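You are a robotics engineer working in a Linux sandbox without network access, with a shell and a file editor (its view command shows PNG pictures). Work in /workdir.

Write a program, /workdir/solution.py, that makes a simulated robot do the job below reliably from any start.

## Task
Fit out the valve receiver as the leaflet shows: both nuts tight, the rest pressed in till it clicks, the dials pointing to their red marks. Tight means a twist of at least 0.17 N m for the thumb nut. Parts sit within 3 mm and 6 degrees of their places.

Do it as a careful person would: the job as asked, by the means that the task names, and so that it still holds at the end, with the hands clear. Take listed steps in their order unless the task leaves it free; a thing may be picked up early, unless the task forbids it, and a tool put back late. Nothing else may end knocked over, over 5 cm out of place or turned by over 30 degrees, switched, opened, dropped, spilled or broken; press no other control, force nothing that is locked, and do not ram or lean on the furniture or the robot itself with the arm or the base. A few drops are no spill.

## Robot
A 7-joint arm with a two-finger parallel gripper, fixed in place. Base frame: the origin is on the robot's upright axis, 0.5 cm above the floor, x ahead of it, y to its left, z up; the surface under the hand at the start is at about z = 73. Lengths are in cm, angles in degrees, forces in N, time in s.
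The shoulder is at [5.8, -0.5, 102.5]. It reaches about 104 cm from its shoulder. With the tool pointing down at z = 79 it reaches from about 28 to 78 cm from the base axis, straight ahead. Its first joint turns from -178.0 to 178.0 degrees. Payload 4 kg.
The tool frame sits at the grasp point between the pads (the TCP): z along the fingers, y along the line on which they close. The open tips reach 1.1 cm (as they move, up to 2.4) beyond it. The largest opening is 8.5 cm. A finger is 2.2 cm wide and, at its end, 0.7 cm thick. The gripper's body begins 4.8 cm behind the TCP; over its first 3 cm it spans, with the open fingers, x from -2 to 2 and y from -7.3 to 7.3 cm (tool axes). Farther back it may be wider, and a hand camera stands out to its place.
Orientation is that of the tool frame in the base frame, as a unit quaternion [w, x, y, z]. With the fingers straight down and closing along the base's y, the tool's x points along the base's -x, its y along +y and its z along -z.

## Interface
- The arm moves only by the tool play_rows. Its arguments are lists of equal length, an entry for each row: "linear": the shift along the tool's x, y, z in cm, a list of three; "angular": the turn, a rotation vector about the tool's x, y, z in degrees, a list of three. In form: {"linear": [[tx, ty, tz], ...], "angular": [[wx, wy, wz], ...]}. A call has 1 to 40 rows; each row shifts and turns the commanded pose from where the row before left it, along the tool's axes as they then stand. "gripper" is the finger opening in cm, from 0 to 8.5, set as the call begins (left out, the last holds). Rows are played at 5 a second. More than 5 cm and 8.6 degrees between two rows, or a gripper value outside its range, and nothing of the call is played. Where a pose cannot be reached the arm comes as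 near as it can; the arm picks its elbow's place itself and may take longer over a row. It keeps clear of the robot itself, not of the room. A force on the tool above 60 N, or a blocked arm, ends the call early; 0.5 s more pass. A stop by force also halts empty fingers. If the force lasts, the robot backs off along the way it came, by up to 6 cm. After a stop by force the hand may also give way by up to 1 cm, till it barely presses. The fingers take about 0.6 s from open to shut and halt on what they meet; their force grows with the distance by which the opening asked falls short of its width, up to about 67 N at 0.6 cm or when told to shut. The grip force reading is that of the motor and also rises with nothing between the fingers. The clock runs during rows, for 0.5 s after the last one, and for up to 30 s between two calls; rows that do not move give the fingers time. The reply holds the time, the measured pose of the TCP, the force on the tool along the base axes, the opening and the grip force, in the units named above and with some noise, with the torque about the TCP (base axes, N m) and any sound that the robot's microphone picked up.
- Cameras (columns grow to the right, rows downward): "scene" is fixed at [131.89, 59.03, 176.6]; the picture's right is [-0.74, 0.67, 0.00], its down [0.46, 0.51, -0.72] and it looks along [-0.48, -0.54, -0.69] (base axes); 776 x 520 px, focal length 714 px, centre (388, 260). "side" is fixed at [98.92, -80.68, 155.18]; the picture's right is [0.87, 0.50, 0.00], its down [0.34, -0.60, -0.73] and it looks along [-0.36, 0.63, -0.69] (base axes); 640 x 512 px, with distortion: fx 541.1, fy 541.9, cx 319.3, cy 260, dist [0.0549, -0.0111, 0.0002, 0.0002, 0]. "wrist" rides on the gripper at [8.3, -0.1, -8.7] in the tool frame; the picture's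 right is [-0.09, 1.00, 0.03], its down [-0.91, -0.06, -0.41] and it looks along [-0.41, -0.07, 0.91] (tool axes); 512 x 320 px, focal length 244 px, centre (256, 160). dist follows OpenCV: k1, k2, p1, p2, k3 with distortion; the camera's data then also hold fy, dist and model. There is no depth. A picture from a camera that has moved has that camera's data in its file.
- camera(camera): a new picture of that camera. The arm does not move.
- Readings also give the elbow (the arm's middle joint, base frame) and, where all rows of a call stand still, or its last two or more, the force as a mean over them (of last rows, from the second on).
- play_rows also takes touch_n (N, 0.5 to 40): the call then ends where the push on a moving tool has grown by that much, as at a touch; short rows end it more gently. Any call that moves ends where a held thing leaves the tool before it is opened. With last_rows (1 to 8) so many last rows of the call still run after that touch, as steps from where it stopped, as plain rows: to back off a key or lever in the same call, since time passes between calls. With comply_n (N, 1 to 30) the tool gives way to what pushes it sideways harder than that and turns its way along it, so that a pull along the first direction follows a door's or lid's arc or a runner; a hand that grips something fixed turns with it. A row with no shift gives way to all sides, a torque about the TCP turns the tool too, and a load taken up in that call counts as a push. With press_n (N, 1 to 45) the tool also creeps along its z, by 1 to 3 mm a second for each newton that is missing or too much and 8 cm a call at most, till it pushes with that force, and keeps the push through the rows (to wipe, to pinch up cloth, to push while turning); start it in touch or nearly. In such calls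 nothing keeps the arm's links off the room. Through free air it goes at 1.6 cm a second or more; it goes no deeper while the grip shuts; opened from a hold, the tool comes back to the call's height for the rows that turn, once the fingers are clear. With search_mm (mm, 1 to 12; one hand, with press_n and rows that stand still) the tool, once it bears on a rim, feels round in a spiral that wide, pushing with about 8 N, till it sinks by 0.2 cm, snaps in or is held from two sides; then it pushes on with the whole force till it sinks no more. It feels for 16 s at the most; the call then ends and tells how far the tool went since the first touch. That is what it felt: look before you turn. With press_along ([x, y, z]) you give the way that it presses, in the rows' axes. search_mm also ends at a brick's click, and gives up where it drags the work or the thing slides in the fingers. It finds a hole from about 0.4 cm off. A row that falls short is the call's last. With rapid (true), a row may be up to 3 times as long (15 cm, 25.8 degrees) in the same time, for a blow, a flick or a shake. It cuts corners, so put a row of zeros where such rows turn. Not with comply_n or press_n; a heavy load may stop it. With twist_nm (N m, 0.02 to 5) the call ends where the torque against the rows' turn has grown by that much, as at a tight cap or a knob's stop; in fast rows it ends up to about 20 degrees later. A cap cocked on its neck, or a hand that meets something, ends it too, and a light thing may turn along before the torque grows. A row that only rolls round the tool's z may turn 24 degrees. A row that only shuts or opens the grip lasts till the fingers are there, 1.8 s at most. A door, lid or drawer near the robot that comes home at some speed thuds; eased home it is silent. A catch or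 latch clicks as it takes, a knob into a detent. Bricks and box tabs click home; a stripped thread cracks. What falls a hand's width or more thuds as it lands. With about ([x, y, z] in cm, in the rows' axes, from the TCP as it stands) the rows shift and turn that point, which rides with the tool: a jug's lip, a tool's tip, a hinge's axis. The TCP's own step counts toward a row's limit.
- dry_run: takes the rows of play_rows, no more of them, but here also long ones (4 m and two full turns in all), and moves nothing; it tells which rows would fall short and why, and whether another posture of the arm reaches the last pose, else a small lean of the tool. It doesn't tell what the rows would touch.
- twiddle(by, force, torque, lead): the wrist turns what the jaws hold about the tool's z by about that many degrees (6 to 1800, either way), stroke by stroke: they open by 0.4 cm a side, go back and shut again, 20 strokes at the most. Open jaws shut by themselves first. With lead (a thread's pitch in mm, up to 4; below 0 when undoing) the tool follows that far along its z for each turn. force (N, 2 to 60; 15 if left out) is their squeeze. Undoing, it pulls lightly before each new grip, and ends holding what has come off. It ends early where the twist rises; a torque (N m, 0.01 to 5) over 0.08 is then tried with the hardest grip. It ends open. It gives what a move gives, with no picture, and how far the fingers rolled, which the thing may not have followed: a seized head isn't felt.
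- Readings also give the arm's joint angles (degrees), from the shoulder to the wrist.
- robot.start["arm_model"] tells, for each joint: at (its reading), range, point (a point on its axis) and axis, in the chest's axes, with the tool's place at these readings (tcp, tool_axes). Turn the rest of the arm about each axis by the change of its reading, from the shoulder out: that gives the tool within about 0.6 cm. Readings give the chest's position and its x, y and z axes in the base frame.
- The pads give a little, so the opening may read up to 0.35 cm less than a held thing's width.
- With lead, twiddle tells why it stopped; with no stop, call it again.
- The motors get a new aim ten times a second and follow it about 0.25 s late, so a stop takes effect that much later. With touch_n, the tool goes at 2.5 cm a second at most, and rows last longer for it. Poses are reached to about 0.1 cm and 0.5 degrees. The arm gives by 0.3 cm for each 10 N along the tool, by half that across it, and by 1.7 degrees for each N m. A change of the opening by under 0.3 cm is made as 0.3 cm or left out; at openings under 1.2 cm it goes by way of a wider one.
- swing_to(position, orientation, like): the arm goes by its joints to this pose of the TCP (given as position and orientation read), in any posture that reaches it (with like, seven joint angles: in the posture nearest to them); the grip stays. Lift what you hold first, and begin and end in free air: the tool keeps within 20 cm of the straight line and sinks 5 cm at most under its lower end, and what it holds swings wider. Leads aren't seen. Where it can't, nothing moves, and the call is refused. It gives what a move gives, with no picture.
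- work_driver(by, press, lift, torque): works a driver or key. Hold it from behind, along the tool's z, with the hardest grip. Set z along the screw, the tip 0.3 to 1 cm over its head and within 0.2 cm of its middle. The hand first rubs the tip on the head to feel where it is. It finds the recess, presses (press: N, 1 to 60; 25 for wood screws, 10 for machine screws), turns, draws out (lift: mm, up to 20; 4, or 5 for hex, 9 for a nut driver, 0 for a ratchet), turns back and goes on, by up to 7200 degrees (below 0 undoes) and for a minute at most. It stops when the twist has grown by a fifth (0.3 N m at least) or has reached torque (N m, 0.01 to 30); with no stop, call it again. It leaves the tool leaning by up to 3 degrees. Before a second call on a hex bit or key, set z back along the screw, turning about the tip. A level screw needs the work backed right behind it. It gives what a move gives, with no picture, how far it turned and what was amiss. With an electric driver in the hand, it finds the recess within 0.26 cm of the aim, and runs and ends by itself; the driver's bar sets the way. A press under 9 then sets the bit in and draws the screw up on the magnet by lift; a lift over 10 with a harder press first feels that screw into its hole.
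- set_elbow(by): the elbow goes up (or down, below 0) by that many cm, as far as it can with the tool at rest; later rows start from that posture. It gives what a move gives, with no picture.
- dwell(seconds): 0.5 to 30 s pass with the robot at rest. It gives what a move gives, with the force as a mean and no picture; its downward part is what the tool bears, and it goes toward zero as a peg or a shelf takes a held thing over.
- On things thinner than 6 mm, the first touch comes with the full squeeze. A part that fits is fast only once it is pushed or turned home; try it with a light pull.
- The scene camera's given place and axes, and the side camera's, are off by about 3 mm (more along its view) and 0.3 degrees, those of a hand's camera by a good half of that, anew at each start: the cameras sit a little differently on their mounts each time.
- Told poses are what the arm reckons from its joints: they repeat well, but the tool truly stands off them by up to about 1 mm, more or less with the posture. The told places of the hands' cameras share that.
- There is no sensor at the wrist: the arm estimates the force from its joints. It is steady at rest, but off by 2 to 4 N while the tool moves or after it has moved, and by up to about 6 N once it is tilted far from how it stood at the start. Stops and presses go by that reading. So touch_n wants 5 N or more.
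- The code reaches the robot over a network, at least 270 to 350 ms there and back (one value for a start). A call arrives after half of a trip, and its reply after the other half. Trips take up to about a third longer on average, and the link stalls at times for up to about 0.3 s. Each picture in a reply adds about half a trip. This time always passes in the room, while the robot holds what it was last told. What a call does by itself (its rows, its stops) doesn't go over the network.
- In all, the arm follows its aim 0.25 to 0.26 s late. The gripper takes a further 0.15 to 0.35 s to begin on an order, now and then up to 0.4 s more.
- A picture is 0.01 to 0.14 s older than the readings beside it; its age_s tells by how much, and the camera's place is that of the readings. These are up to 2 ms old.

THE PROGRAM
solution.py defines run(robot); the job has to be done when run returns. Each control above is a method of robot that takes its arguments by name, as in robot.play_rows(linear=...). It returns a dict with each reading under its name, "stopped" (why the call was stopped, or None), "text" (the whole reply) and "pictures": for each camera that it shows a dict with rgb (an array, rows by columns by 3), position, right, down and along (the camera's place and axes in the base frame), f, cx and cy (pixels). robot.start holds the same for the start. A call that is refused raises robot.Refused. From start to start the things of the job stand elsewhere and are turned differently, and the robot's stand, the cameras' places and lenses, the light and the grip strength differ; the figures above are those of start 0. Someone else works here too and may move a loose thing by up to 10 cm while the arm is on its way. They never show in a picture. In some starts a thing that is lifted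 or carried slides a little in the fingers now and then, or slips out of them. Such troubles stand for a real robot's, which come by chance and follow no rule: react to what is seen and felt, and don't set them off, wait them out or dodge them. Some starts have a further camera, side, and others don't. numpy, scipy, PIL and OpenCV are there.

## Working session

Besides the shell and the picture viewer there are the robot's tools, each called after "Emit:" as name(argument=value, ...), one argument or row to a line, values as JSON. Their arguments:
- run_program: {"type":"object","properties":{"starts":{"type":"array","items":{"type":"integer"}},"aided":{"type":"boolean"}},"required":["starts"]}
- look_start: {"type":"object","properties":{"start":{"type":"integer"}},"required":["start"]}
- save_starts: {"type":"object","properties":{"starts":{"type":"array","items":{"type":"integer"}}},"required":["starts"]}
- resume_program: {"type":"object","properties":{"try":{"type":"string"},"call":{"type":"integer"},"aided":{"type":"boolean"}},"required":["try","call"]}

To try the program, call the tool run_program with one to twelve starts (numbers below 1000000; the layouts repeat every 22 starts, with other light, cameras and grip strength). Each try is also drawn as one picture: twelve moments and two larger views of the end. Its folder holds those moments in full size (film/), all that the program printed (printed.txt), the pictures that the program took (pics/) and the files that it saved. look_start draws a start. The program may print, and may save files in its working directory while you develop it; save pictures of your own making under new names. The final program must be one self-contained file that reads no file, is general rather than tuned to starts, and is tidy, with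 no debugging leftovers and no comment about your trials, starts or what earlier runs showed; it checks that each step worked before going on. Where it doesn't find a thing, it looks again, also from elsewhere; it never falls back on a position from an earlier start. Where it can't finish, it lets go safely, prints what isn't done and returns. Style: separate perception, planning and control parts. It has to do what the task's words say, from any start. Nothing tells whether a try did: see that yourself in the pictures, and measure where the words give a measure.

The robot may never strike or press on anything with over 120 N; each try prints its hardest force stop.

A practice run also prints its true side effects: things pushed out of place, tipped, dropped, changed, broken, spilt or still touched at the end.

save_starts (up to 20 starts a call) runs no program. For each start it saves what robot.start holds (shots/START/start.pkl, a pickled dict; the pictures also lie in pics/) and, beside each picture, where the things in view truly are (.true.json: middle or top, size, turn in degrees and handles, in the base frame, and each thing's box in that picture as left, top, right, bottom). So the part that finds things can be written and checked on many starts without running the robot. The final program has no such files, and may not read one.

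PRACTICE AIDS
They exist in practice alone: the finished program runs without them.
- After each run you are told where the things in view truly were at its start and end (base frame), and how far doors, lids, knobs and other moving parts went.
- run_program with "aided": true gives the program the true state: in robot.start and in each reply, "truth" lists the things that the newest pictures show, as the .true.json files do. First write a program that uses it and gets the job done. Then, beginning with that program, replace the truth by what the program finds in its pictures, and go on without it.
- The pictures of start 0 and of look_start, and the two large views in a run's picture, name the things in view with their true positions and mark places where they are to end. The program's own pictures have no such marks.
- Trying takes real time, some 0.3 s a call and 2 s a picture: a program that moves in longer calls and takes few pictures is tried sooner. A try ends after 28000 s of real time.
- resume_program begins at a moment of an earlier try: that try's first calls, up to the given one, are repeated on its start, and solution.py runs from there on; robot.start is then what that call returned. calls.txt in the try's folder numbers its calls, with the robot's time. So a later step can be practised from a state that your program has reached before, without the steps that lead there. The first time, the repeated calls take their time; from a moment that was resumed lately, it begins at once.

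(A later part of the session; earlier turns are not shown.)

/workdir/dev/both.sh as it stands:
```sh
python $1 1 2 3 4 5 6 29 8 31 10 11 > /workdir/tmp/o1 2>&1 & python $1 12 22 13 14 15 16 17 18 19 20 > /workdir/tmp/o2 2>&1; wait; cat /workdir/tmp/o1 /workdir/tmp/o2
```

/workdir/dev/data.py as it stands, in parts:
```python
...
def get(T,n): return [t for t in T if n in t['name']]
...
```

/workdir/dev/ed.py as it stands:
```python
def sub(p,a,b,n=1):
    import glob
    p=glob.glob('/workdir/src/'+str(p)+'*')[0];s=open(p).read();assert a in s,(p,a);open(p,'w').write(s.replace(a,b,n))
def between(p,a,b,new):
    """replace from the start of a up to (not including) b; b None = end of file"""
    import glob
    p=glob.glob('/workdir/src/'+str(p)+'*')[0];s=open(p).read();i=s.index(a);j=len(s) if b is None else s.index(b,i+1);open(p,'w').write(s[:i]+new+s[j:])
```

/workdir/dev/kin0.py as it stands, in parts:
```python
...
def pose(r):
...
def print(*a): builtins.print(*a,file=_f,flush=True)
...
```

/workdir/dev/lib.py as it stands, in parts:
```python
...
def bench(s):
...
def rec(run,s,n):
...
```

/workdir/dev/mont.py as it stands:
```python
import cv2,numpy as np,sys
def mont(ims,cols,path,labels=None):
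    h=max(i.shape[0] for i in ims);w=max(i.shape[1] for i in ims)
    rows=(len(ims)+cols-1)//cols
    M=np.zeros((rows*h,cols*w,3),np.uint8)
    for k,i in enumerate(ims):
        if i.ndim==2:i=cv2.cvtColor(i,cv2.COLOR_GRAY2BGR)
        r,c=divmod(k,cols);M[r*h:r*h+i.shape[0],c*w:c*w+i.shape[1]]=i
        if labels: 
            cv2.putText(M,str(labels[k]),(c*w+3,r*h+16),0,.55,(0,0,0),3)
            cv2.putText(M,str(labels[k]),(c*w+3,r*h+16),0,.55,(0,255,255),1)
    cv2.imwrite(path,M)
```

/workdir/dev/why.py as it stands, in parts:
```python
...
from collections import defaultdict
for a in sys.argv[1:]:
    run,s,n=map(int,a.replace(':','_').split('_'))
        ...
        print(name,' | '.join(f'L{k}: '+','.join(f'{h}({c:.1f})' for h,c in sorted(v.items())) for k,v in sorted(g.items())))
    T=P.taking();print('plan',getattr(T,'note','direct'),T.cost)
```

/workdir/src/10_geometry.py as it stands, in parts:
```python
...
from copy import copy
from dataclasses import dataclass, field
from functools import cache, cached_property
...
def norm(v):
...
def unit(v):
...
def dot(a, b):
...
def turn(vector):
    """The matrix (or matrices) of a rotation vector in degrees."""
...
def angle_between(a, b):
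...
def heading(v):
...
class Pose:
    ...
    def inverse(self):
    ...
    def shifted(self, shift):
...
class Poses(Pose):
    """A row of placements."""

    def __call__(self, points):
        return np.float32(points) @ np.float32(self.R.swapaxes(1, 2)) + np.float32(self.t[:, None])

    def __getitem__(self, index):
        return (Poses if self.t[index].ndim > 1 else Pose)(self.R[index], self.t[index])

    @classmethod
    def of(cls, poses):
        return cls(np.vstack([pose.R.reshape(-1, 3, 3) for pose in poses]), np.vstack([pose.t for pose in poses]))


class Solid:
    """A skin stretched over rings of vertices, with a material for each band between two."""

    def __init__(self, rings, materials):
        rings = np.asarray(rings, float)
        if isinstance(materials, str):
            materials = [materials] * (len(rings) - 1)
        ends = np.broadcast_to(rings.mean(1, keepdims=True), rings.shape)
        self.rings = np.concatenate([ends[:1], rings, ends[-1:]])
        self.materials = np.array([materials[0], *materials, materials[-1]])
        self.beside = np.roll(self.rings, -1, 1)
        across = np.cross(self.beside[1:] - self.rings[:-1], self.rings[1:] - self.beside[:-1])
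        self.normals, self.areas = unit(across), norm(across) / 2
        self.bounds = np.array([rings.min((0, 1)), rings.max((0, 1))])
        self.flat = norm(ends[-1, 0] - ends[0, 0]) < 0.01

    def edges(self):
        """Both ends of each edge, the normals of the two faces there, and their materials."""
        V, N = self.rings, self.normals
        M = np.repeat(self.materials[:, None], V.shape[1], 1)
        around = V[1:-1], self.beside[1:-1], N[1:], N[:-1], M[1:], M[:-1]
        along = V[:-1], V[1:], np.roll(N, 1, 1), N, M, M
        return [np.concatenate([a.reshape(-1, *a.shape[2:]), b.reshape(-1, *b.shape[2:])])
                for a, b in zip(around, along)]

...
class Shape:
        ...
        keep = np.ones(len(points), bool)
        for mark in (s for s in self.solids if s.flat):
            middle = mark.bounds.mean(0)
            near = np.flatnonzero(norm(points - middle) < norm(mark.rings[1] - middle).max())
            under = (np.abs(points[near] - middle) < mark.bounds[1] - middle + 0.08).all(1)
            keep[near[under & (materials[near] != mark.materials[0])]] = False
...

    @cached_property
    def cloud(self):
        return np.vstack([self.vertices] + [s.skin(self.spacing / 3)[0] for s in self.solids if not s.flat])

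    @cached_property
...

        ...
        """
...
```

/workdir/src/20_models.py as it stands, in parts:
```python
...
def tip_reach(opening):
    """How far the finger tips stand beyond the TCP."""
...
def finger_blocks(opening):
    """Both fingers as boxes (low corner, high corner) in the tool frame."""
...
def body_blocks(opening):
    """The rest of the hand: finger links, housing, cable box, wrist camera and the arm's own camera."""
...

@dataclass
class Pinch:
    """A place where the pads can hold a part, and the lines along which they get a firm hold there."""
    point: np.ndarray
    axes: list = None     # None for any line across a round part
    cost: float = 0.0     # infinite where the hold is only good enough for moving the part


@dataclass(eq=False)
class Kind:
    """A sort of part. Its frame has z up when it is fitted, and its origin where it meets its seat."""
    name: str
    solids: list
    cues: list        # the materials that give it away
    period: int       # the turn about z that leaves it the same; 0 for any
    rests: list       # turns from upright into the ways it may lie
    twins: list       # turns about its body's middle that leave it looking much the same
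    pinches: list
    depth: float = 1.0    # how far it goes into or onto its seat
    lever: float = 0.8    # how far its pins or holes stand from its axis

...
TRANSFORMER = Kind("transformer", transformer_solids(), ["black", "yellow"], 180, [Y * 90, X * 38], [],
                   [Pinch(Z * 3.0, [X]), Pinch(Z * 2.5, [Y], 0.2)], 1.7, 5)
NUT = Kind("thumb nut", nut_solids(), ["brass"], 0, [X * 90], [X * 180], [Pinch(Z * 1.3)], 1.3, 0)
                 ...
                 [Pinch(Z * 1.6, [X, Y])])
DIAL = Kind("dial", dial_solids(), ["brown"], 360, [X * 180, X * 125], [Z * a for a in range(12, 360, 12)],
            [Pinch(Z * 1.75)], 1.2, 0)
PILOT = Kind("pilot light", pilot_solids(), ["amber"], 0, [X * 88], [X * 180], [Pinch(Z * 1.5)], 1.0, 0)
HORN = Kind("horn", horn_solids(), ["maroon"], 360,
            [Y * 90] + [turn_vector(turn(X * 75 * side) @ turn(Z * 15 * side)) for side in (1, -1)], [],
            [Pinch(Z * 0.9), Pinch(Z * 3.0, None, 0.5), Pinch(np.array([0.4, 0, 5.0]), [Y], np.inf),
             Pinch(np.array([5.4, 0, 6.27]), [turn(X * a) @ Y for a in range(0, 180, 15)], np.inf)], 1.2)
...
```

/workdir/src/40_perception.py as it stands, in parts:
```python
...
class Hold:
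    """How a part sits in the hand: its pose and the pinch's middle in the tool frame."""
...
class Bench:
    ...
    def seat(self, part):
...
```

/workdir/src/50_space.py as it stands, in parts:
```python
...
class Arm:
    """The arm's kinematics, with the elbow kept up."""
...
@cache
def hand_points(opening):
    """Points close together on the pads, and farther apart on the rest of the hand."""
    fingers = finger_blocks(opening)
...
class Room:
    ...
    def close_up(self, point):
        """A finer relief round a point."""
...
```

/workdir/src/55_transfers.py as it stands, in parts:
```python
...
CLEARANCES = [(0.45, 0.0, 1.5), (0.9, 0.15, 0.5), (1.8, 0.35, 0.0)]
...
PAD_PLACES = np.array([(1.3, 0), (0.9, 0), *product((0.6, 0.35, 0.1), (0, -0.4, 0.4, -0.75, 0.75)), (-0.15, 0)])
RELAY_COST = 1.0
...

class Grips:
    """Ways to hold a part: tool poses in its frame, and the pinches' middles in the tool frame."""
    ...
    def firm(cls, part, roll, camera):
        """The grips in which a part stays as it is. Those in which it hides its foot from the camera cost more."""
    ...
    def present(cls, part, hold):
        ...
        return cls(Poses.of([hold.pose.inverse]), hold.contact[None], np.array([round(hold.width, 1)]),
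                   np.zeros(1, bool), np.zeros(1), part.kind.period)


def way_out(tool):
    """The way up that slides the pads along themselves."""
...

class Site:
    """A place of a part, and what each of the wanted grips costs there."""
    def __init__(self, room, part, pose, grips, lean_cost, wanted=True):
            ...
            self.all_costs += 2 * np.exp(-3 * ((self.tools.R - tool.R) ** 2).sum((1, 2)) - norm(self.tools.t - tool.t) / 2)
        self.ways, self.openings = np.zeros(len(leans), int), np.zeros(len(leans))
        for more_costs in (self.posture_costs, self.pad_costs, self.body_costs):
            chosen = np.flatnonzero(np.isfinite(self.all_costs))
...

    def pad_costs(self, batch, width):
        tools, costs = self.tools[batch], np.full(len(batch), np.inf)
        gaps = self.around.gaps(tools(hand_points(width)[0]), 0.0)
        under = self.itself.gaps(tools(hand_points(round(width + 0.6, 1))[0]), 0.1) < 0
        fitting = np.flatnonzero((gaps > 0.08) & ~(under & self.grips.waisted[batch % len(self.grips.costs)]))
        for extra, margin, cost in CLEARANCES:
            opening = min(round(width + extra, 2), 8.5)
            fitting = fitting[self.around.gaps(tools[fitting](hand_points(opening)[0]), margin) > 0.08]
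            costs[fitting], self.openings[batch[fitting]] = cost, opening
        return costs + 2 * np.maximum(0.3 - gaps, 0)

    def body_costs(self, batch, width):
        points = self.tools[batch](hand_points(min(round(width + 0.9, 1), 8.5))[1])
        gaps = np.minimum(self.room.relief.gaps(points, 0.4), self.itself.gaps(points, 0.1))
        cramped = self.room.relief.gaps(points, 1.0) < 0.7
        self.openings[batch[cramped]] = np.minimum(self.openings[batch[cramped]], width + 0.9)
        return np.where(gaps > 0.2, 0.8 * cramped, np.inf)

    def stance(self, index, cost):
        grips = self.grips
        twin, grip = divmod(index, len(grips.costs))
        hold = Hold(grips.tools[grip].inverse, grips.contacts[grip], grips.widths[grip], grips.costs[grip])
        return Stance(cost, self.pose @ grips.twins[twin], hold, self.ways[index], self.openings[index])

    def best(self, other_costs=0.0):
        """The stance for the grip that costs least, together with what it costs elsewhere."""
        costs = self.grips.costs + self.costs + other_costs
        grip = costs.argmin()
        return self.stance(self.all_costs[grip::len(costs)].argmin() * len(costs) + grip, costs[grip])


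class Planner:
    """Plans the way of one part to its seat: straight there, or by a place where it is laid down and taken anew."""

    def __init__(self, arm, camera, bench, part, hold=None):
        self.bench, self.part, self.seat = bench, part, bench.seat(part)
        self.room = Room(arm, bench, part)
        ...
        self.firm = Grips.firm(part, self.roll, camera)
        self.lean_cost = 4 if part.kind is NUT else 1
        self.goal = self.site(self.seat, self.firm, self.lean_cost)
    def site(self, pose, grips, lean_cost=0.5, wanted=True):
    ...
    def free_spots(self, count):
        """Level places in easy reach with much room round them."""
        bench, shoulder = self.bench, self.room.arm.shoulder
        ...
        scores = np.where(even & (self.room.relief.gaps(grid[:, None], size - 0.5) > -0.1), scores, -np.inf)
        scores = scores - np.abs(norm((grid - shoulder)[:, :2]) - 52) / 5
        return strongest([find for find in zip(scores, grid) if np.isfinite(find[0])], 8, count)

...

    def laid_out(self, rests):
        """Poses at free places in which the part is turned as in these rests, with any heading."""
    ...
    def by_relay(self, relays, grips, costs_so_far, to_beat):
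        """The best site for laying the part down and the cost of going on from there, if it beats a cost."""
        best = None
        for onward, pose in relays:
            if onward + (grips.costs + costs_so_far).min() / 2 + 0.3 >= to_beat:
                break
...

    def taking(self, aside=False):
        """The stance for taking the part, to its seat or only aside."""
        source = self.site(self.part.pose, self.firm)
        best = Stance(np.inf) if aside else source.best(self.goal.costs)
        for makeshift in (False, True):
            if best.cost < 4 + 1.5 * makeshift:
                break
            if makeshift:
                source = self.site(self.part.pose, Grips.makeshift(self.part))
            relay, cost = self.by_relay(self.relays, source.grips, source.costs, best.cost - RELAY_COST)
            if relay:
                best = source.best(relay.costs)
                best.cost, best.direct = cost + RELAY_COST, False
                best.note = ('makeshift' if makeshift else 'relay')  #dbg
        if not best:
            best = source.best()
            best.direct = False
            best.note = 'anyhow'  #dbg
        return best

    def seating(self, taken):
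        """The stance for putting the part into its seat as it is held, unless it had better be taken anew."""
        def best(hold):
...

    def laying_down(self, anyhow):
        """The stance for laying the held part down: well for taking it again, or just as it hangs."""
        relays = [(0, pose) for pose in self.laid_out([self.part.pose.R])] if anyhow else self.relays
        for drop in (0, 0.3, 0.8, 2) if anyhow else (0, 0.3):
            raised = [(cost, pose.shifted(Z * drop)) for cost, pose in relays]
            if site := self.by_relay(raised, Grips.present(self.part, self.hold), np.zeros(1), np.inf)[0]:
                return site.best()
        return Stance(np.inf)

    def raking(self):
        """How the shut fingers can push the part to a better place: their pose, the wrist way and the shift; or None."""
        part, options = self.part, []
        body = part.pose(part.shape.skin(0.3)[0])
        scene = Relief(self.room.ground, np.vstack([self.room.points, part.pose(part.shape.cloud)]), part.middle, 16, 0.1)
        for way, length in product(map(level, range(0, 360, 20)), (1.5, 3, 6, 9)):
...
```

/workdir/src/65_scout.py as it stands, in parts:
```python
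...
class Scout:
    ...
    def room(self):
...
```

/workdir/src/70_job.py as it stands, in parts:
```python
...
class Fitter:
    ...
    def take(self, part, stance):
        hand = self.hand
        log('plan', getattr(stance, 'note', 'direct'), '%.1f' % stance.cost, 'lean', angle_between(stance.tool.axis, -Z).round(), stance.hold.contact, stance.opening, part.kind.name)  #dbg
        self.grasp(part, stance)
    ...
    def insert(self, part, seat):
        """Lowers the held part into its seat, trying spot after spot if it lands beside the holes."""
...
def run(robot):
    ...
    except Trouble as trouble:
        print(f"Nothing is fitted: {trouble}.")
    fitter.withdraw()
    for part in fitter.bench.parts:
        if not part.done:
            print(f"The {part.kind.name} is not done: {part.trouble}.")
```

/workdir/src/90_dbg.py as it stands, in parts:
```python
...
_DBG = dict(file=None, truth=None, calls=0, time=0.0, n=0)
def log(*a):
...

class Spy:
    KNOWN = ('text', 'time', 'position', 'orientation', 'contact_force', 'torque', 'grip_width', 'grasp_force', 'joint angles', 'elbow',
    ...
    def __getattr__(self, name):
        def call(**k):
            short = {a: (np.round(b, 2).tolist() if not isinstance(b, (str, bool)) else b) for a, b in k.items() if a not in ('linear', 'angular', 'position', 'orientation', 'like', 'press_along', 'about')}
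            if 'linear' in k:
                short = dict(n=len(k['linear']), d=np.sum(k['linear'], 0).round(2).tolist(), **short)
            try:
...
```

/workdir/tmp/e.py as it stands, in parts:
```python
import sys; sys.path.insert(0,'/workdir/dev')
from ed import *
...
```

```bash
cd /workdir && cp -r src tmp/src_run010
cat > tmp/e1.py <<'EOF'
import sys; sys.path.insert(0,'/workdir/dev')
from ed import *
# ---- dev cap
sub(90,"class Spy:","CAP, WALL_CAP = 4200, 7200\n\n\nclass Capped(BaseException):\n    pass\n\n\nclass Spy:")
sub(90,"        def call(**k):\n","        def call(**k):\n            if _DBG['time'] > CAP or time.time() - _DBG['t0'] > WALL_CAP:\n                raise Capped\n")
sub(70,"""        print(f"Nothing is fitted: {trouble}.")
""","""        print(f"Nothing is fitted: {trouble}.")
    except Capped:  #dbg
        return print('CAPPED', sum(part.done for part in fitter.bench.parts))  #dbg
""")
# ---- grips
between(55,"    @classmethod\n    def along(","    @classmethod\n    def firm(",'''    @classmethod
    def along(cls, part, lines, down, leans, period):
        """Grips that close along lines (pinch, axis, cost), with the tool leaning about each."""
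        columns, skin = [], part.shape.skin(0.4)[0]
        depths, sides = PAD_PLACES.T
        for pinch, axis, cost in lines:
            point = pinch.point * part.shape.scale
            offsets = part.shape.cloud - point
            along = offsets @ axis
            near = along[dot(offsets, offsets) - along ** 2 < 1.1]
            width, middle = round(np.ptp(near) + 0.05, 1), (near.min() + near.max()) / 2
            if width > 8.0:
                continue
            wider = offsets[np.abs(along - middle) > width / 2 + 0.04][::3]
            contacts = np.c_[sides, 0 * sides, tip_reach(width) - depths]
            costs = cost + 0.7 * (1.3 - depths) ** 2 + 0.5 * np.abs(sides)
            for ahead in turn(np.outer(leans, axis)) @ unit(down - axis * (axis @ down)):
                R = np.c_[np.cross(axis, ahead), axis, ahead]
                x, _, z = (wider @ R).T[..., None]
                good = ~((np.abs(x + sides) < 1.1) & (z < depths) & (z > depths - 3.75)).any(0)
                good &= bool(pinch.axes) | (depths + 0.55 * abs(ahead[2]) > 0.3)
                good[good] = fits_in_hand((skin - point - axis * middle) @ R, contacts[good], width)
                columns.append([np.asarray(column)[good] for column in (
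                    [R] * len(good), point + axis * middle - contacts @ R.T, contacts, [width] * len(good),
                    [len(wider) > 0] * len(good), costs)])
        R, t, *others = map(np.concatenate, zip(*columns))
        return cls(Poses(R, t), *others, period)

''')
sub(55,"class Grips:",'''def fits_in_hand(points, shifts, width):
    """For each shift of some points in the tool frame, whether they can come in from ahead without meeting the hand."""
    low, high = hand_blocks(width).swapaxes(0, 1)
    sideways = np.abs(points[:, 1:2])
    point, block = np.nonzero((sideways > low[:, 1] + 0.1) & (sideways < high[:, 1] + 0.5) & (points[:, 2:] < high[:, 2] + 0.5))
    x, _, z = np.moveaxis(points[point] + shifts[:, None], -1, 0)
    return ~((x > low[block, 0]) & (x < high[block, 0]) & (z < high[block, 2])).any(1)


class Grips:''')
sub(50,"@cache\ndef hand_points",'''@cache
def hand_blocks(opening):
    """One finger and the rest of the hand as boxes, with some room round all but the pad."""
    fingers = finger_blocks(opening)
    return np.vstack([fingers[:2], np.vstack([fingers[2:4], body_blocks(opening)]) + [[-0.2], [0.2]]])


@cache
def hand_points''')
sub(55,'''    @classmethod
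    def present(cls''','''    @classmethod
    def atop(cls, part):
        """The ways of setting the tips of the shut fingers on a part's top."""
        spins, leans = np.array(list(product(range(0, 360, 15), range(-48, 49, 12)))).T
        R, nothing = turn(np.outer(spins, Z)) @ turn(np.outer(180 + leans, Y)), np.zeros(len(leans))
        contacts = np.outer(-np.sign(leans), X) + Z * tip_reach(0)
        return cls(Poses(R, Z * part.shape.bounds[1] - dot(R, contacts[:, None])), contacts, nothing, nothing > 0, nothing, 360)

    @classmethod
    def present(cls''')
sub(55,"""                   np.zeros(1, bool), np.zeros(1), part.kind.period)""","""                   np.array([part.kind is HORN]), np.zeros(1), part.kind.period)""")
between(55,"@dataclass\nclass Stance:","class Site:",'''@dataclass
class Stance:
    """Where the hand takes or leaves a part, and how far it may open there."""
    cost: float
    part: Pose = None
    hold: Hold = None
    wrist_way: int = 0
    opening: float = 0.0
    back: float = 0.0     # how far the hand has to draw back along its fingers before it can rise
    direct: bool = True

    def __bool__(self):
        return bool(np.isfinite(self.cost))

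    @property
    def tool(self):
        return self.part @ self.hold.pose.inverse


''')
sub(55,"""        self.ways, self.openings = np.zeros(len(leans), int), np.zeros(len(leans))
        for more_costs in (self.posture_costs, self.pad_costs, self.body_costs):""",
"""        self.ways, (self.openings, self.backs) = np.zeros(len(leans), int), np.zeros((2, len(leans)))
        for more_costs in (self.posture_costs, self.pad_costs, self.body_costs, self.approach_costs):""")
between(55,"    def pad_costs(","    def best(",'''    def pad_costs(self, batch, width):
        tools, costs = self.tools[batch], np.full(len(batch), np.inf)
        gaps = self.around.gaps(tools(hand_points(width)[0]), 0.0)
        fitting = np.flatnonzero(gaps > 0.08)
        for extra, margin, cost in CLEARANCES:
            opening = min(round(width + extra, 2), 8.5)
            fitting = fitting[self.around.gaps(tools[fitting](hand_points(opening)[0]), margin) > 0.08]
            costs[fitting], self.openings[batch[fitting]] = cost, opening
        return costs + 2 * np.maximum(0.3 - gaps, 0)

    def body_costs(self, batch, width):
        points = self.tools[batch](hand_points(min(round(width + 0.9, 1), 8.5))[1])
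        cramped = self.room.relief.gaps(points, 1.0) < 0.7
        self.openings[batch[cramped]] = np.minimum(self.openings[batch[cramped]], width + 0.9)
        return np.where(self.room.relief.gaps(points, 0.4) > 0.2, 0.8 * cramped, np.inf)

    def approach_costs(self, batch, width):
        """Where the part overhangs the hand, that has to come in along its fingers."""
        costs, (pads, body) = np.full(len(batch), np.inf), hand_points(min(round(width + 0.9, 1), 8.5))
        for back in (0, 1.5, 3, 5):
            left = np.flatnonzero(np.isinf(costs))
            tools, waisted = backed(self.tools[batch[left]], back), self.grips.waisted[batch[left] % len(self.grips.costs)]
            clear = (self.itself.gaps(tools(body), 0.1) > 0.2) & ~(waisted & (self.itself.gaps(tools(pads), 0.2) < 0))
            if back:
                clear &= (self.around.gaps(tools(pads), 0.0) > 0.08) & (self.room.relief.gaps(tools(body), 0.4) > 0.2)
                self.openings[batch[left]] = np.minimum(self.openings[batch[left]], width + 0.9)
            costs[left[clear]], self.backs[batch[left]] = 0.5 * np.sqrt(back), back
        return costs

    def stance(self, index, cost):
        grips = self.grips
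        twin, grip = divmod(index, len(grips.costs))
        hold = Hold(grips.tools[grip].inverse, grips.contacts[grip], grips.widths[grip], grips.costs[grip])
        return Stance(cost, self.pose @ grips.twins[twin], hold, self.ways[index], self.openings[index], self.backs[index])

''')
sub(55,"def way_out(tool):",'''def backed(tool, distance):
    return tool.shifted(-distance * tool.axis)


def way_out(tool):''')
sub(20,"[X * 180, X * 125]","[X * 123, X * 180]")
EOF
python tmp/e1.py && cd dev && time python why.py 10_14:62 10_14:73 10_15:180 10_15:184 10_16:296 10_4:130 2>&1 | cut -c1-420
```

```text
== 10_14:62 dial seat 57 h-97 src dist 63 up [-0.34  0.79 -0.51] on board [17.8 -2.1  1.7] cab [-0.5 13.9 -3.5] relay 0.1
goal L0: 0(0.1) | L12: 0(0.2),30(0.2),60(0.2),90(0.2),120(0.2),150(0.2),180(0.2),210(0.2),240(0.2),270(0.2),300(0.2),330(0.2) | L24: 0(0.4),30(0.8),60(0.8),90(0.8),120(0.6),150(0.6),180(0.4),210(0.6),240(0.4),270(0.8),300(0.8),330(0.8) | L35: 0(1.2),30(1.6),120(1.5),150(0.9),180(0.9),210(0.9),240(0.9),270(1.7),300(1.6),330(1.6) | L45: 0(2.5),30(3.4),150(1.3),180(1.3),210(1.3),240(1.3),270(1.6),300(2.8),330(2.6) | L55
src L105: 90(2.4),120(1.4) | L120: 90(2.0),120(1.6)
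plan anyhow 2.0104232157471795
== 10_14:73 dial seat 57 h-96 src dist 50 up [ 0.  0. -1.] on board [ 24.8 -19.5  -0.4] cab [17.3 18.7 -4.8] relay 0.1
goal L0: 0(0.1) | L12: 0(0.2),30(0.2),60(0.2),90(0.2),120(0.2),150(0.2),180(0.2),210(0.2),240(0.2),270(0.2),300(0.2),330(0.2) | L24: 0(0.6),30(0.8),60(0.8),90(0.9),120(0.6),150(0.4),180(0.6),210(0.6),240(0.6),270(0.9),300(0.8),330(0.8) | L35: 0(1.2),30(1.6),120(1.1),150(0.9),180(0.9),210(0.9),240(0.9),270(1.6),300(1.6),330(1.6) | L45: 0(2.5),30(2.5),150(1.3),180(1.3),210(1.3),240(1.3),270(1.3),300(2.8),330(2.5) | L55
src 
plan anyhow inf
== 10_15:180 horn seat 50 h-59 src dist 51 up [-0.  0.  1.] on board [20.6  6.7  5.7] cab [-18.7   9.3   0.5] relay 1.3
goal L12: 150(1.9),180(1.3) | L24: 120(3.3),150(2.2),180(1.6),210(2.8),240(3.3) | L35: 120(6.0),150(3.3),180(2.6),210(4.2),240(3.8) | L45: 240(4.2)
src 
plan makeshift 3.755653668359396
== 10_15:184 horn seat 50 h-59 src dist 60 up [ 0.5   0.84 -0.21] on board [-31.3  15.3   1. ] cab [  5.3 -37.6  -4.1] relay 1.3
goal L12: 150(1.9),180(1.3) | L24: 120(3.5),150(2.2),180(1.8),210(2.8),240(3.1) | L35: 150(3.4),180(2.6),210(4.2),240(3.8) | L45: 180(4.0),240(4.4) | L55: 240(6.1)
src L78: 60(1.4) | L90: 30(1.5),60(0.2) | L105: 30(0.8),60(0.1) | L120: 30(1.2),60(0.4) | L140: 30(1.7),60(0.8)
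plan anyhow 1.2726396084762635
== 10_16:296 horn seat 88 h94 src dist 47 up [ 0. -0.  1.] on board [20.6  6.7  5.7] cab [ 31.9 -13.5   0.1] relay 6.9
goal L35: 120(5.7)
src L12: 180(1.3) | L24: 120(3.4),150(2.0),180(1.0),210(1.8),240(1.8) | L35: 120(2.2),150(2.0),180(1.2),210(2.0),240(2.0) | L45: 150(2.2),180(1.2),210(2.1),240(2.1) | L55: 180(1.5),210(2.1),240(2.4) | L65: 180(1.8),210(2.3) | L78: 180(3.3)
plan relay 8.547566430266414
== 10_4:130 horn seat 83 h124 src dist 53 up [-1.   -0.01  0.01] on board [15.3  5.8  3.2] cab [26.4 -0.3 -2.6] relay 3.9
goal L24: 120(4.6),150(3.4) | L35: 120(5.7),150(4.1),180(3.0)
src L24: 150(4.0),180(2.2) | L35: 150(3.1),180(0.8) | L45: 150(2.8),180(0.5),210(1.5) | L55: 150(2.6),180(0.3),210(1.3) | L65: 150(2.5),180(0.1),210(1.6) | L78: 150(2.4),180(0.0),210(0.8) | L90: 150(2.3),180(0.0),210(0.8) | L105: 180(0.1),210(1.1) | L120: 180(0.2),210(1.3) | L140: 210(3.2)
plan direct 4.155171368212655
real	0m24.005s
user	0m23.181s
sys	0m0.797s
```

```bash
cd /workdir && cat > tmp/e2.py <<'EOF'
import sys; sys.path.insert(0,'/workdir/dev')
from ed import *
sub(55,"""                   np.array([part.kind is HORN]), np.zeros(1), part.kind.period)""","""                   np.ptp(hold.pose(part.shape.vertices), axis=0)[1:2] > hold.width + 0.4, np.zeros(1), part.kind.period)""")
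EOF
python tmp/e2.py; cd dev; cat > t1.py <<'EOF'
from lib import *
from collections import defaultdict
def show(name,S,G):
    g=defaultdict(dict)
    for i in np.flatnonzero(np.isfinite(S.all_costs)):
        ax=S.pose.R.T@S.tools.R[i][:,2];lean=round(angle_between(ax,-Z));h=round(heading(-ax)/30)*30%360 if lean%180 else 0
        g[lean][h]=min(g[lean].get(h,99),S.all_costs[i]+G.costs[i%len(G.costs)])
    print(name,' | '.join(f'L{k}: '+','.join(f'{h}({c:.1f})' for h,c in sorted(v.items())) for k,v in sorted(g.items()) if k>50))
B,p,V,r=rec(10,14,62);arm=Arm({'chest position':r['state']['shoulder']-6*X})
P=Planner(arm,np.array([8.3,0,-8.7]),B,p);G=P.firm
show('goal',P.goal,G)
for pose in P.laid_out([turn(X*123)@turn(Z*-P.roll)])[:12]:
    show('relay',P.site(pose,G),G)
print([(round(c,1),round(q.axis[2],1)) for c,q in P.relays if q.axis[2]<0][:10])
EOF
python t1.py
```

```text
goal L55: 150(2.0),180(2.0),210(2.0),240(2.0),270(2.7) | L65: 150(3.4),180(2.6),210(2.6),240(2.6) | L78: 180(3.3),210(3.6) | L90: 180(5.3),210(5.3)
relay L78: 120(2.7) | L90: 120(2.0) | L105: 120(2.4) | L120: 90(2.4),120(1.6)
relay L65: 120(2.8) | L78: 120(2.2) | L90: 120(1.9) | L105: 120(1.9) | L120: 90(2.4),120(1.6)
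relay L65: 120(2.8) | L78: 120(2.2) | L90: 120(1.9) | L105: 120(1.8) | L120: 90(2.4),120(1.6)
relay L65: 120(3.6) | L78: 120(2.2) | L90: 120(1.9) | L105: 120(1.8) | L120: 90(2.4),120(1.6)
relay L78: 120(2.2) | L90: 120(1.9) | L105: 120(1.8) | L120: 90(2.4),120(1.6)
relay L90: 120(1.9) | L105: 120(1.8) | L120: 90(2.4),120(1.6)
relay L90: 120(2.2) | L105: 120(1.8) | L120: 90(2.4),120(1.6)
relay L90: 120(1.9) | L105: 120(1.8) | L120: 90(2.4),120(1.6)
relay L65: 120(3.4) | L78: 120(2.2) | L90: 120(1.9) | L105: 120(1.8) | L120: 90(2.4),120(1.6)
relay L65: 120(2.8) | L78: 120(2.2) | L90: 120(1.9) | L105: 120(1.8) | L120: 90(2.5),120(1.6)
relay L65: 120(2.8) | L78: 120(2.2) | L90: 120(1.9) | L105: 120(1.8) | L120: 90(2.4),120(1.6)
relay L65: 120(2.9) | L78: 120(2.2) | L90: 120(1.9) | L105: 120(2.0) | L120: 90(2.4),120(1.6)
[(inf, -0.5), (inf, -0.5), (inf, -0.5), (inf, -0.5), (inf, -0.5), (inf, -0.5), (inf, -0.5), (inf, -0.5), (inf, -0.5), (inf, -0.5)]
```

```bash
cd /workdir && grep -h -A12 "dial error" runs/010_start3/log.txt | grep -E "dial error|twist_nm" | cut -c1-330; python dev/show.py 10_15:180,181,182,183,184; cd dev; cat > t2.py <<'EOF'
from lib import *
from collections import Counter
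run,s,n=map(int,sys.argv[1].replace(':','_').split('_'))
B,p,V,r=rec(run,s,n);arm=Arm({'chest position':r['state']['shoulder']-6*X})
P=Planner(arm,np.array([8.3,0,-8.7]),B,p);G=P.firm
for name in ('posture_costs','pad_costs','body_costs','approach_costs'):
    def wrap_(f,name):
        def g(self,batch,w):
            c=f(self,batch,w)
            for i in batch[np.isfinite(c)]:
                ax=self.pose.R.T@self.tools.R[i][:,2];lean=round(angle_between(ax,-Z));h=round(heading(-ax)/30)*30%360 if lean%180 else 0
                OK.setdefault(name,{}).setdefault(lean,set()).add(h)
            return c
        return g
    setattr(Site,name,wrap_(getattr(Site,name),name))
OK={}
S=P.site(p.pose if len(sys.argv)<3 else B.seat(p),G)
for k,v in OK.items():print(k,{l:sorted(h) for l,h in sorted(v.items())})
print('shoulder in part',p.pose.inverse(arm.shoulder),'leaflet',p.pose.inverse(B.leaflet.t),'board y', B.board.R[:,1]@p.pose.R)
EOF
python t2.py 10_15:180
```

```text
!dial error -0.4
   . 702 1572.6 play_ {'n': 5, 'd': [0.0, 0.0, 0.0], 'twist_nm': 0.2} p [66.58, -15.96, 82.86] F [0.3, 0.5, 1.1] T [0.09, -0.04, -0.08] g 2.69 30.8 q [-14, 54, 2, 60, -2, 66, -33] {'stopped': 'stopped in row 2: the torque grew by the amount asked'}
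!dial error 0.5
!dial error -4.2
   . 759 1679.6 play_ {'n': 3, 'd': [0.0, 0.0, 0.0], 'twist_nm': 0.2} p [71.65, -11.5, 82.95] F [-0.4, 2.0, 0.3] T [-0.25, 0.0, -0.01] g 2.69 30.7 q [-10, 60, 0, 48, 0, 72, -6] {'stopped': 'stopped in row 3: the torque grew by the amount asked'}
!dial error -2.0
posture_costs {12: [180], 24: [120, 150, 180, 210, 240], 35: [120, 150, 180, 210, 240], 45: [150, 180, 210, 240], 55: [180, 210], 65: [180], 78: [60]}
pad_costs {12: [180], 24: [120, 150, 180, 210, 240], 35: [120, 150, 180, 210, 240], 45: [150, 180, 210, 240], 55: [180, 210], 65: [180]}
shoulder in part [-7.2  50.65 26.34] leaflet [-19.82   6.2   -2.22] board y [ 0.  1. -0.]
```

View /workdir/tmp/a.png

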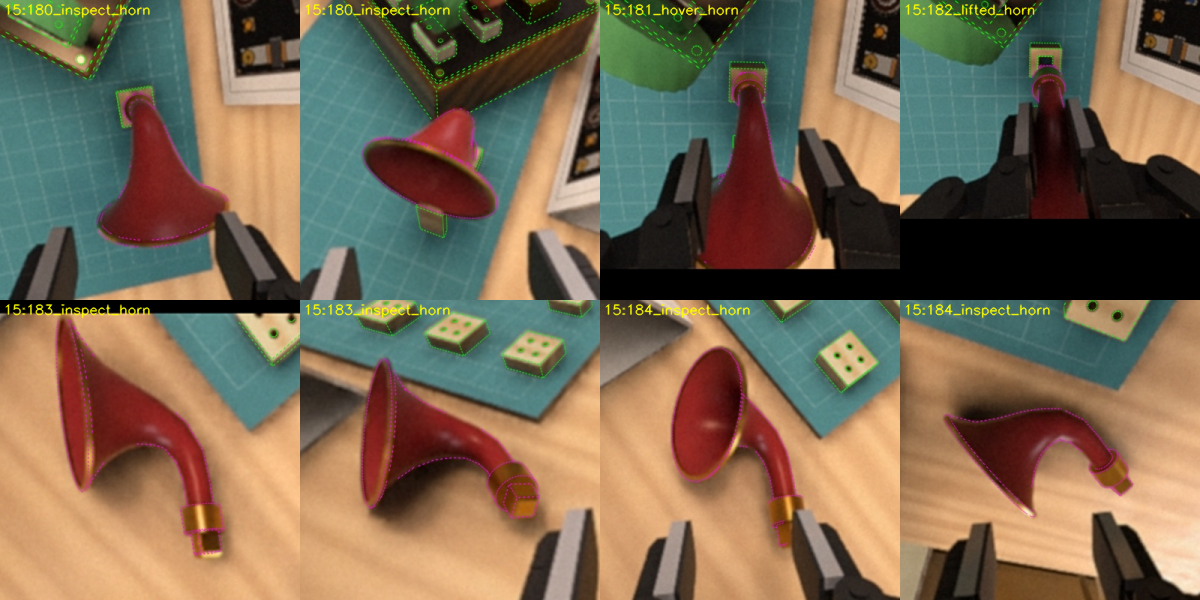

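```bash
cd /workdir && grep -n -B12 -A22 "d182_lifted" runs/010_start15/log.txt | cut -c1-260; cd dev; time sh both.sh horn2.py
```

```text
2975-plan makeshift 3.9 lean 0.0 [-0.4  -0.    1.83] 3.8 horn
2976-   . 2065 4962.8 play_ {'n': 2, 'd': [0.0, 0.0, 0.0], 'gripper': 3.8} p [30.87, 44.01, 88.99] F [-1.61, -0.21, -0.41] T [-0.14, -0.04, -0.16] g 3.84 0.0 q [88, 48, 2, 86, 47, 75, -136] 
2977-   . 2066 4964.1 play_ {'n': 2, 'd': [2.32, -0.02, -1.91]} p [30.86, 43.96, 91.95] F [-0.7, -0.4, -1.2] T [-0.19, -0.12, -0.1] g 3.84 0.9 q [88, 45, 2, 86, 47, 77, -133] 
2978-   . 2067 4967.4 swing {} p [40.97, 37.57, 94.7] F [-1.8, 0.1, -1.7] T [-0.12, -0.17, -0.32] g 3.84 0.1 q [47, 32, 0, 81, 0, 66, -92] 
2979-   . 2068 4971.8 play_ {'n': 10, 'd': [-0.02, 0.05, 9.08], 'touch_n': 12} p [40.92, 37.49, 85.56] F [-1.5, -1.4, 0.1] T [0.1, -0.17, -0.25] g 3.8 0.0 q [47, 39, 0, 88, 0, 54, -91] 
2980-hover shift [ 0.04 -0.02  0.02]
2981-d181_hover_horn q 0.39 true-est [-0.03 -0.1  -0.32] tilt 0/0 yaw -141.0/129
2982-   . 2070 4974.7 play_ {'n': 8, 'd': [-0.06, -0.08, 2.92], 'touch_n': 7} p [40.9, 37.63, 82.56] F [-3.2, 0.1, 0.0] T [-0.03, -0.26, -0.25] g 3.8 0.0 q [48, 41, 1, 90, 0, 49, -93] 
2983-   . 2071 4976.5 play_ {'n': 2, 'd': [0.0, 0.0, 0.0], 'gripper': 0.0} p [40.88, 37.63, 82.57] F [-3.24, -0.01, -0.02] T [-0.05, -0.26, -0.25] g 1.84 94.5 q [48, 41, 1, 90, 0, 49, -93] 
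2984-width 1.84 for 2.0 arrived True
2985-   . 2072 4978.7 play_ {'n': 7, 'd': [0.04, -0.01, -3.0], 'touch_n': 25} p [40.94, 37.56, 85.59] F [-2.5, -1.2, -2.3] T [0.03, -0.32, -0.22] g 1.84 94.0 q [48, 38, 1, 89, 0, 53, -93] 
2986-hold q 0.12 [-0.   -0.03  0.01] [-0.3   0.6   0.22] other 0.12 [ 0.24 -0.07  0.78] [ -1.46 -14.63   1.69] 
2987:d182_lifted_horn q 0.13 true-est [-0.07 -0.08 -0.19] tilt 1/1 yaw -140.0/129
2988-laying 0.0   [40.85 37.52 75.97]
2989-   . 2074 4982.2 play_ {'n': 2, 'd': [0.04, -0.01, -3.0]} p [40.86, 37.64, 88.64] F [-1.5, -0.4, -2.3] T [-0.04, -0.23, -0.28] g 1.84 94.6 q [48, 36, 1, 87, 0, 57, -93] 
2990-   . 2075 4992.2 swing {} p [40.74, 37.44, 94.4] F [-1.5, -0.6, -2.2] T [0.03, -0.33, -0.23] g 1.84 95.0 q [47, 32, 0, 81, 0, 67, 88] 
2991-   . 2076 4996.6 play_ {'n': 10, 'd': [0.01, 0.1, 9.03], 'touch_n': 12} p [40.67, 37.49, 87.05] F [-3.3, 0.3, -0.1] T [-0.37, -0.38, -0.25] g 1.84 94.3 q [47, 37, -1, 87, 1, 56, 86] {'stopped': 'stopped in row 10: the force on the tool changed by as much 
2992-   . 2077 4997.8 play_ {'n': 2, 'd': [-0.02, -0.02, -3.0]} p [40.88, 37.38, 90.01] F [-2.3, -0.4, -2.8] T [-0.05, -0.17, -0.23] g 1.84 94.5 q [46, 35, -1, 85, 1, 60, 87] 
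2993-laying 0.0 anyhow  [ 73.33 -11.37  74.96]
2994-   . 2078 5000.3 play_ {'n': 4, 'd': [-0.06, -0.09, -9.0]} p [40.8, 37.36, 99.07] F [-1.4, 0.6, -1.2] T [-0.16, -0.09, -0.06] g 1.84 95.3 q [46, 30, -2, 76, 2, 74, 86] 
2995-   . 2079 5004.1 swing {} p [73.21, -11.46, 90.38] F [-1.0, 0.9, -1.3] T [-0.3, 0.08, -0.2] g 1.84 94.3 q [-10, 61, -4, 32, 4, 87, 143] 
2996-   . 2080 5007.3 play_ {'n': 7, 'd': [0.03, 0.12, 6.02], 'touch_n': 12} p [73.27, -11.42, 84.29] F [-1.2, -1.1, 0.3] T [0.1, 0.04, -0.16] g 1.84 95.0 q [-10, 63, -2, 39, 2, 78, 143] 
2997-   . 2081 5009.9 play_ {'n': 8, 'd': [0.02, 0.02, 2.88], 'touch_n': 7} p [73.32, -11.44, 81.54] F [-1.5, -0.1, 1.9] T [-0.17, -0.12, -0.17] g 1.84 94.6 q [-10, 64, -2, 41, 2, 75, 143] 
2998-   . 2082 5011.5 play_ {'n': 2, 'd': [0.0, 0.0, 0.0], 'gripper': 3.7} p [73.33, -11.44, 81.44] F [-1.31, -0.37, 1.09] T [0.06, -0.21, -0.2] g 3.68 0.0 q [-10, 65, -2, 40, 2, 76, 143] 
2999-   . 2083 5012.9 play_ {'n': 3, 'd': [-0.01, 0.0, -3.0]} p [73.3, -11.43, 84.49] F [-0.4, -0.2, -0.9] T [-0.11, -0.02, -0.13] g 3.68 0.0 q [-10, 63, -2, 38, 3, 79, 143] 
3000-== horn attempt 2 call 2083 t 5013 cpu 152 wall 10318
3001-   . 2084 5014.3 play_ {'n': 2, 'd': [-0.01, -0.05, -3.0]} p [73.35, -11.42, 87.54] F [-2.8, -1.2, -0.9] T [0.0, -0.44, -0.15] g 3.68 0.0 q [-10, 62, -2, 34, 3, 84, 143] 
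3002-   . 2085 5016.9 swing {} p [73.44, -15.02, 91.62] F [-2.3, -0.4, -0.5] T [-0.11, -0.21, -0.28] g 3.68 0.1 q [-16, 62, -1, 27, -7, 90, 110] 
3003-   . 2086 5018.9 play_ {'n': 4, 'd': [-0.4, -0.22, 2.97], 'touch_n': 12} p [73.32, -15.08, 88.62] F [-0.9, -1.2, 1.2] T [0.08, -0.08, -0.2] g 3.68 0.0 q [-16, 62, -1, 34, -7, 84, 111] 
3004-   . 2088 5021.0 play_ {'n': 3, 'd': [0.75, 0.36, -5.94]} p [73.32, -15.11, 94.55] F [-1.5, -0.9, -0.4] T [0.04, -0.18, -0.21] g 3.68 0.1 q [-16, 62, -1, 23, -7, 95, 109] 
3005-   . 2089 5024.7 swing {} p [70.03, -20.79, 91.55] F [-1.2, -1.6, -0.9] T [0.2, 0.13, -0.2] g 3.68 0.1 q [-42, 73, -3, 36, -59, 96, 115] 
3006-   . 2090 5029.1 play_ {'n': 10, 'd': [-8.19, -0.08, 3.75], 'touch_n': 12} p [70.17, -20.84, 82.56] F [-0.8, -0.8, -1.1] T [0.31, 0.15, -0.15] g 3.68 0.1 q [-42, 81, -3, 34, -58, 93, 121] 
3007-cabinet [0.04 0.05 0.1 ] [ 0.11  0.08 -0.17] support 0.49
3008-refit -0.48 search 0.87 board z 74.69 support 0.44
3009-tumbled 0.87
1 seat 57 h179 goal 2.2 n100 [120, 150, 180, 210, 240, 270] | up [-1.  0.  0.] dist 54 src 0.0 relay 4.9 2s
2 seat 54 h-84 goal 1.3 n151 [120, 150, 180, 210, 240] | up [-1.  0. -0.] dist 45 src 0.0 direct 3.2 1s
3 seat 58 h-152 goal 1.1 n162 [120, 150, 180, 210, 240, 270] | up [-0. -0.  1.] dist 45 src 1.0 direct 1.1 1s
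4 seat 82 h118 goal 2.8 n21 [120, 150] | up [-1.  0. -0.] dist 53 src 0.0 direct 4.5 2s
5 seat 59 h-145 goal 1.3 n120 [120, 150, 180, 210, 240] | up [-0.  0.  1.] dist 45 src 1.0 direct 1.3 1s
6 seat 64 h174 goal 2.0 n140 [120, 150, 180, 210, 240] | up [-0.  0.  1.] dist 56 src 1.2 direct 2.1 1s
29 seat 36 h-113 goal 1.3 n122 [120, 150, 180, 210] | up [-1.  0.  0.] dist 57 src 0.0 direct 2.8 1s
8 seat 65 h-178 goal 2.2 n133 [120, 150, 180, 210, 240] | up [-0.  0.  1.] dist 61 src 1.1 direct 2.6 1s
31 seat 56 h-83 goal 1.1 n149 [120, 150, 180, 210, 240] | up [-0. -0.  1.] dist 55 src 1.5 direct 1.5 1s
10 seat 60 h160 goal 1.2 n162 [120, 150, 180, 210, 240] | up [-0. -0.  1.] dist 44 src 1.1 direct 1.3 1s
11 seat 49 h-82 goal 1.3 n114 [120, 150, 180, 210, 240] | up [-1. -0.  0.] dist 56 src 0.0 relay 3.2 2s
12 seat 44 h-90 goal 1.3 n113 [120, 150, 180, 210, 240] | up [-1.   0.   0.1] dist 50 src 0.3 relay 3.7 2s
22 seat 58 h-105 goal 1.3 n127 [120, 150, 180, 210, 240] | up [-1.  0.  0.] dist 48 src 0.0 relay 3.3 2s
13 seat 53 h-82 goal 0.9 n141 [120, 150, 180, 210, 240] | up [-0. -0.  1.] dist 56 src 1.5 direct 1.5 1s
14 seat 69 h84 goal 1.3 n53 [120, 150, 180] | up [-0.  0.  1.] dist 73 src 3.2 direct 3.6 1s
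15 seat 51 h-84 goal 1.3 n122 [120, 150, 180, 210, 240] | up [0. 0. 1.] dist 51 src 1.9 direct 2.6 1s
16 seat 80 h96 goal 3.2 n11 [120, 150] | up [0. 0. 1.] dist 48 src 1.2 direct 5.1 1s
17 seat 74 h67 goal 3.2 n10 [120] | up [-0.  0.  1.] dist 44 src 1.1 direct 5.6 2s
18 seat 72 h109 goal 1.2 n89 [120, 150, 180] | up [-0. -0.  1.] dist 44 src 1.1 direct 1.2 1s
19 seat 58 h1 goal 1.1 n46 [120, 150, 180, 210, 240] | up [-0.  0.  1.] dist 47 src 1.1 direct 1.2 1s
20 seat 80 h152 goal 1.5 n97 [120, 150, 180, 210] | up [-0.  0.  1.] dist 56 src 1.1 direct 1.7 1s
real	0m12.811s
user	0m25.165s
sys	0m0.233s
```

```bash
cd /workdir && cat > tmp/e3.py <<'EOF'
import sys; sys.path.insert(0,'/workdir/dev')
from ed import *
sub(20,"[Pinch(Z * 1.75)], 1.2, 0)","[Pinch(Z * 1.75), Pinch(Z * 0.06, None, np.inf)], 1.2, 0)")
sub(55,"""        scores = scores - np.abs(norm((grid - shoulder)[:, :2]) - 52) / 5
""","""        scores += 3 * self.part.kind.is_round * (grid[:, 2] > bench.table) - np.abs(norm((grid - shoulder)[:, :2]) - 52) / 5
""")
sub(55,'"""Level places in easy reach with much room round them."""','"""Level places in easy reach with much room round them; for a part that can roll, on the board if possible."""')
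between(55,"    @cached_property\n    def relays(","    def laid_out(",'''    def rated(self, poses, onward, extra=0.0):
        """Poses, each with the cost of taking the part from there, given what each firm grip costs further on."""
        wanted = self.firm.costs + onward < (self.firm.costs + onward).min() + 6
        return sorted(((self.site(pose, self.firm, wanted=wanted).best(onward).cost + extra, pose) for pose in poses), key=first)

    @cached_property
    def relays(self):
        """Rated poses in which the part may be laid down on its way to its seat."""
        if self.part.kind not in (TRANSFORMER, NUT, DIAL):
            return self.rated(self.laid_out(self.rests[:1]), self.goal.costs)
        return self.rated(self.laid_out([np.eye(3)] + self.rests[:int(self.part.pose.axis[2] < -0.4)]), self.goal.costs)

    @cached_property
    def holders(self):
        """Rated poses in those of the board's holders in which there is room for the part."""
        body = self.part.shape.cloud[self.part.shape.cloud[:, 2] > 0.3]
        return self.rated([pose for pose in self.bench.holders(self.part.kind)
                           if self.room.close_up(pose.t).gaps(pose(body), 0.1) > -0.35], self.goal.costs, 1.5)

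    def detours(self):
        """Rated poses from which the part can be brought to a relay or a holder."""
        onward = np.min([cost + self.site(pose, self.firm).costs for cost, pose in self.relays[:12] + self.holders], 0)
        return self.rated(self.laid_out(self.rests), onward, RELAY_COST)

''')
sub(55,"""        self.lean_cost = 4 if""","""        self.rests = [turn(rest) @ turn(Z * -self.roll * part.kind.is_round) for rest in part.kind.rests]
        self.lean_cost = 4 if""")
sub(55,"        for onward, pose in relays:\n","        for onward, pose in sorted(relays, key=first):\n")
between(55,"    def taking(","    def seating(",'''    def taking(self, aside=False):
        """The stance for taking the part, to its seat or only aside."""
        def better(source, relays):
            relay, cost = self.by_relay(relays, source.grips, source.costs, best.cost - RELAY_COST)
            log('   relay %.1f' % cost, relay and relay.pose.t, relay and relay.pose.R[2], source is firm)  #dbg
            return replace(source.best(relay.costs), cost=cost + RELAY_COST, direct=False) if relay else best

        firm = self.site(self.part.pose, self.firm)
        best = Stance(np.inf) if aside else firm.best(self.goal.costs)
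        if best.cost > 4:
            best = better(firm, self.relays + self.holders)
        if best.cost < 5.5:
            return best
        makeshift = self.site(self.part.pose, Grips.makeshift(self.part))
        best = better(makeshift, self.relays)
        if not best and (anyhow := firm.best() or makeshift.best()):
            detours = self.detours()
            best = better(firm, detours) or better(makeshift, detours) or replace(anyhow, direct=False)
        return best

''')
between(55,"    def laying_down(","    def raking(",'''    def laying_down(self, anyhow):
        """The stance for laying the held part down: well for taking it again, or just as it hangs."""
        def best(relays, drops, holders=()):
            for drop in drops:
                raised = [*holders, *((cost, pose.shifted(Z * drop)) for cost, pose in relays)]
                if site := self.by_relay(raised, Grips.present(self.part, self.hold), np.zeros(1), np.inf)[0]:
                    return site.best()
            return Stance(np.inf)

        if anyhow:
            return best([(0, pose) for pose in self.laid_out([self.part.pose.R])], (0, 0.3, 0.8, 2))
        return best(self.relays, (0, 0.3), self.holders if np.isfinite(self.hold.cost) else ()) or best(self.detours(), (0, 0.3))

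''')
sub(10,"from dataclasses import dataclass, field","from dataclasses import dataclass, field, replace")
sub(70,"getattr(stance, 'note', 'direct')","'direct' if stance.direct else 'relay'")
sub(70,"stance.hold.contact, stance.opening, part.kind.name)  #dbg","stance.hold.contact, stance.opening, part.kind.name, 'back', stance.back)  #dbg")
EOF
python tmp/e3.py; cd dev; sed -i "s/getattr(T,'note','direct')/'direct' if T.direct else 'relay'/" why.py horn2.py testplan.py; sed -i "s/^for a in sys.argv/import lib;lib._DBG['file']=sys.stdout\nfor a in sys.argv/" why.py; time python why.py 10_14:62 10_14:73 10_15:180 10_15:184 10_0:49 10_29:34 2>&1 | grep -v "^goal" | cut -c1-300; cat testplan.py
```

```text
== 10_14:62 dial seat 57 h-97 src dist 63 up [-0.34  0.79 -0.51] on board [17.8 -2.1  1.7] cab [-0.5 13.9 -3.5] relay 0.1
src L105: 90(2.4),120(1.4) | L120: 90(2.0),120(1.6)
   relay inf None None True
   relay inf None None False
   relay inf None None True
   relay inf None None False
plan relay 1.4468875206928025
== 10_14:73 dial seat 57 h-96 src dist 50 up [ 0.  0. -1.] on board [ 24.8 -19.5  -0.4] cab [17.3 18.7 -4.8] relay 0.1
src 
   relay inf None None True
   relay inf None None False
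   relay inf None None True
   relay inf None None False
plan relay 2.6122187791422826
== 10_15:180 horn seat 50 h-59 src dist 51 up [-0.  0.  1.] on board [20.6  6.7  5.7] cab [-18.7   9.3   0.5] relay 2.7
src 
   relay inf None None True
   relay 5.2 [ 78.79 -12.97  78.97] [-1.  0.  0.] False
plan relay 6.2435614873496466
== 10_15:184 horn seat 50 h-59 src dist 60 up [ 0.5   0.84 -0.21] on board [-31.3  15.3   1. ] cab [  5.3 -37.6  -4.1] relay 2.8
src L78: 60(1.4) | L90: 30(1.5),60(0.2) | L105: 30(0.8),60(0.1) | L120: 30(1.2),60(0.4) | L140: 30(1.7),60(0.8)
   relay inf None None True
   relay inf None None False
   relay inf None None True
   relay inf None None False
plan relay 0.11417137510628074
== 10_0:49 condenser seat 72 h173 src dist 60 up [-0.  1.  0.] on board [25.2 -8.   0.8] cab [-10.3  23.5  -4.9] relay inf
src L65: 90(1.2) | L78: 90(0.9) | L90: 90(0.6) | L105: 90(1.0) | L120: 90(1.3) | L140: 90(2.5)
   relay 2.9 [ 56.93 -44.94  74.98] [-0.  0.  1.] True
plan relay 3.8921637525460877
== 10_29:34 condenser seat 43 h166 src dist 84 up [-0.  1.  0.] on board [-36.9   4.6  -0.1] cab [37.5 20.4 -6.4] relay 2.6
src 
   relay inf None None True
   relay inf None None False
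plan direct inf
from lib import *
arm=Arm({'chest position':[0,0,102.48]})
for s in map(int,sys.argv[1:]):
    B=bench(s);out=[];t=time.time()
    for p in B.parts:
        if p.pose:
            P=p.pose(p.shape.vertices);p.pose=p.pose.shifted(Z*max(0,(B.ground(P)-P[:,2]).max()))
    for p in B.parts:
        goal=B.seat(p)
        if p.pose is None:p.pose=goal;continue
        P=Planner(arm,np.array([8.3,0,-8.7]),B,p);T=P.taking();n=p.kind.name[:5]
        if np.isfinite(T.cost):
            if T.cost>6 or getattr(T,'note','')=='anyhow':out.append(f'{n} {getattr(T,"note","d")[0]}{T.cost:.1f}/{P.goal.best().cost:.1f}')
        else:
            out.append(f'{n.upper()} X[goal {P.goal.best().cost:.1f} relay {P.relays[0][0]:.1f}]')
            for k in range(4):
                t0=time.time();r=P.raking()
                if not r:out.append('NO RAKE');break
                p.pose=p.pose.shifted(r[2]);P=Planner(arm,np.array([8.3,0,-8.7]),B,p);T=P.taking();out.append(f'rake {r[2]} lean {angle_between(r[0].axis,-Z):.0f} -> {T.cost:.1f} ({time.time()-t0:.1f}s)')
                if T:break
        p.pose=goal;p.seated=True
    print(s,f'{time.time()-t:.0f}s',' '.join(out),flush=True)
real	0m33.425s
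user	0m32.258s
sys	0m1.139s
```

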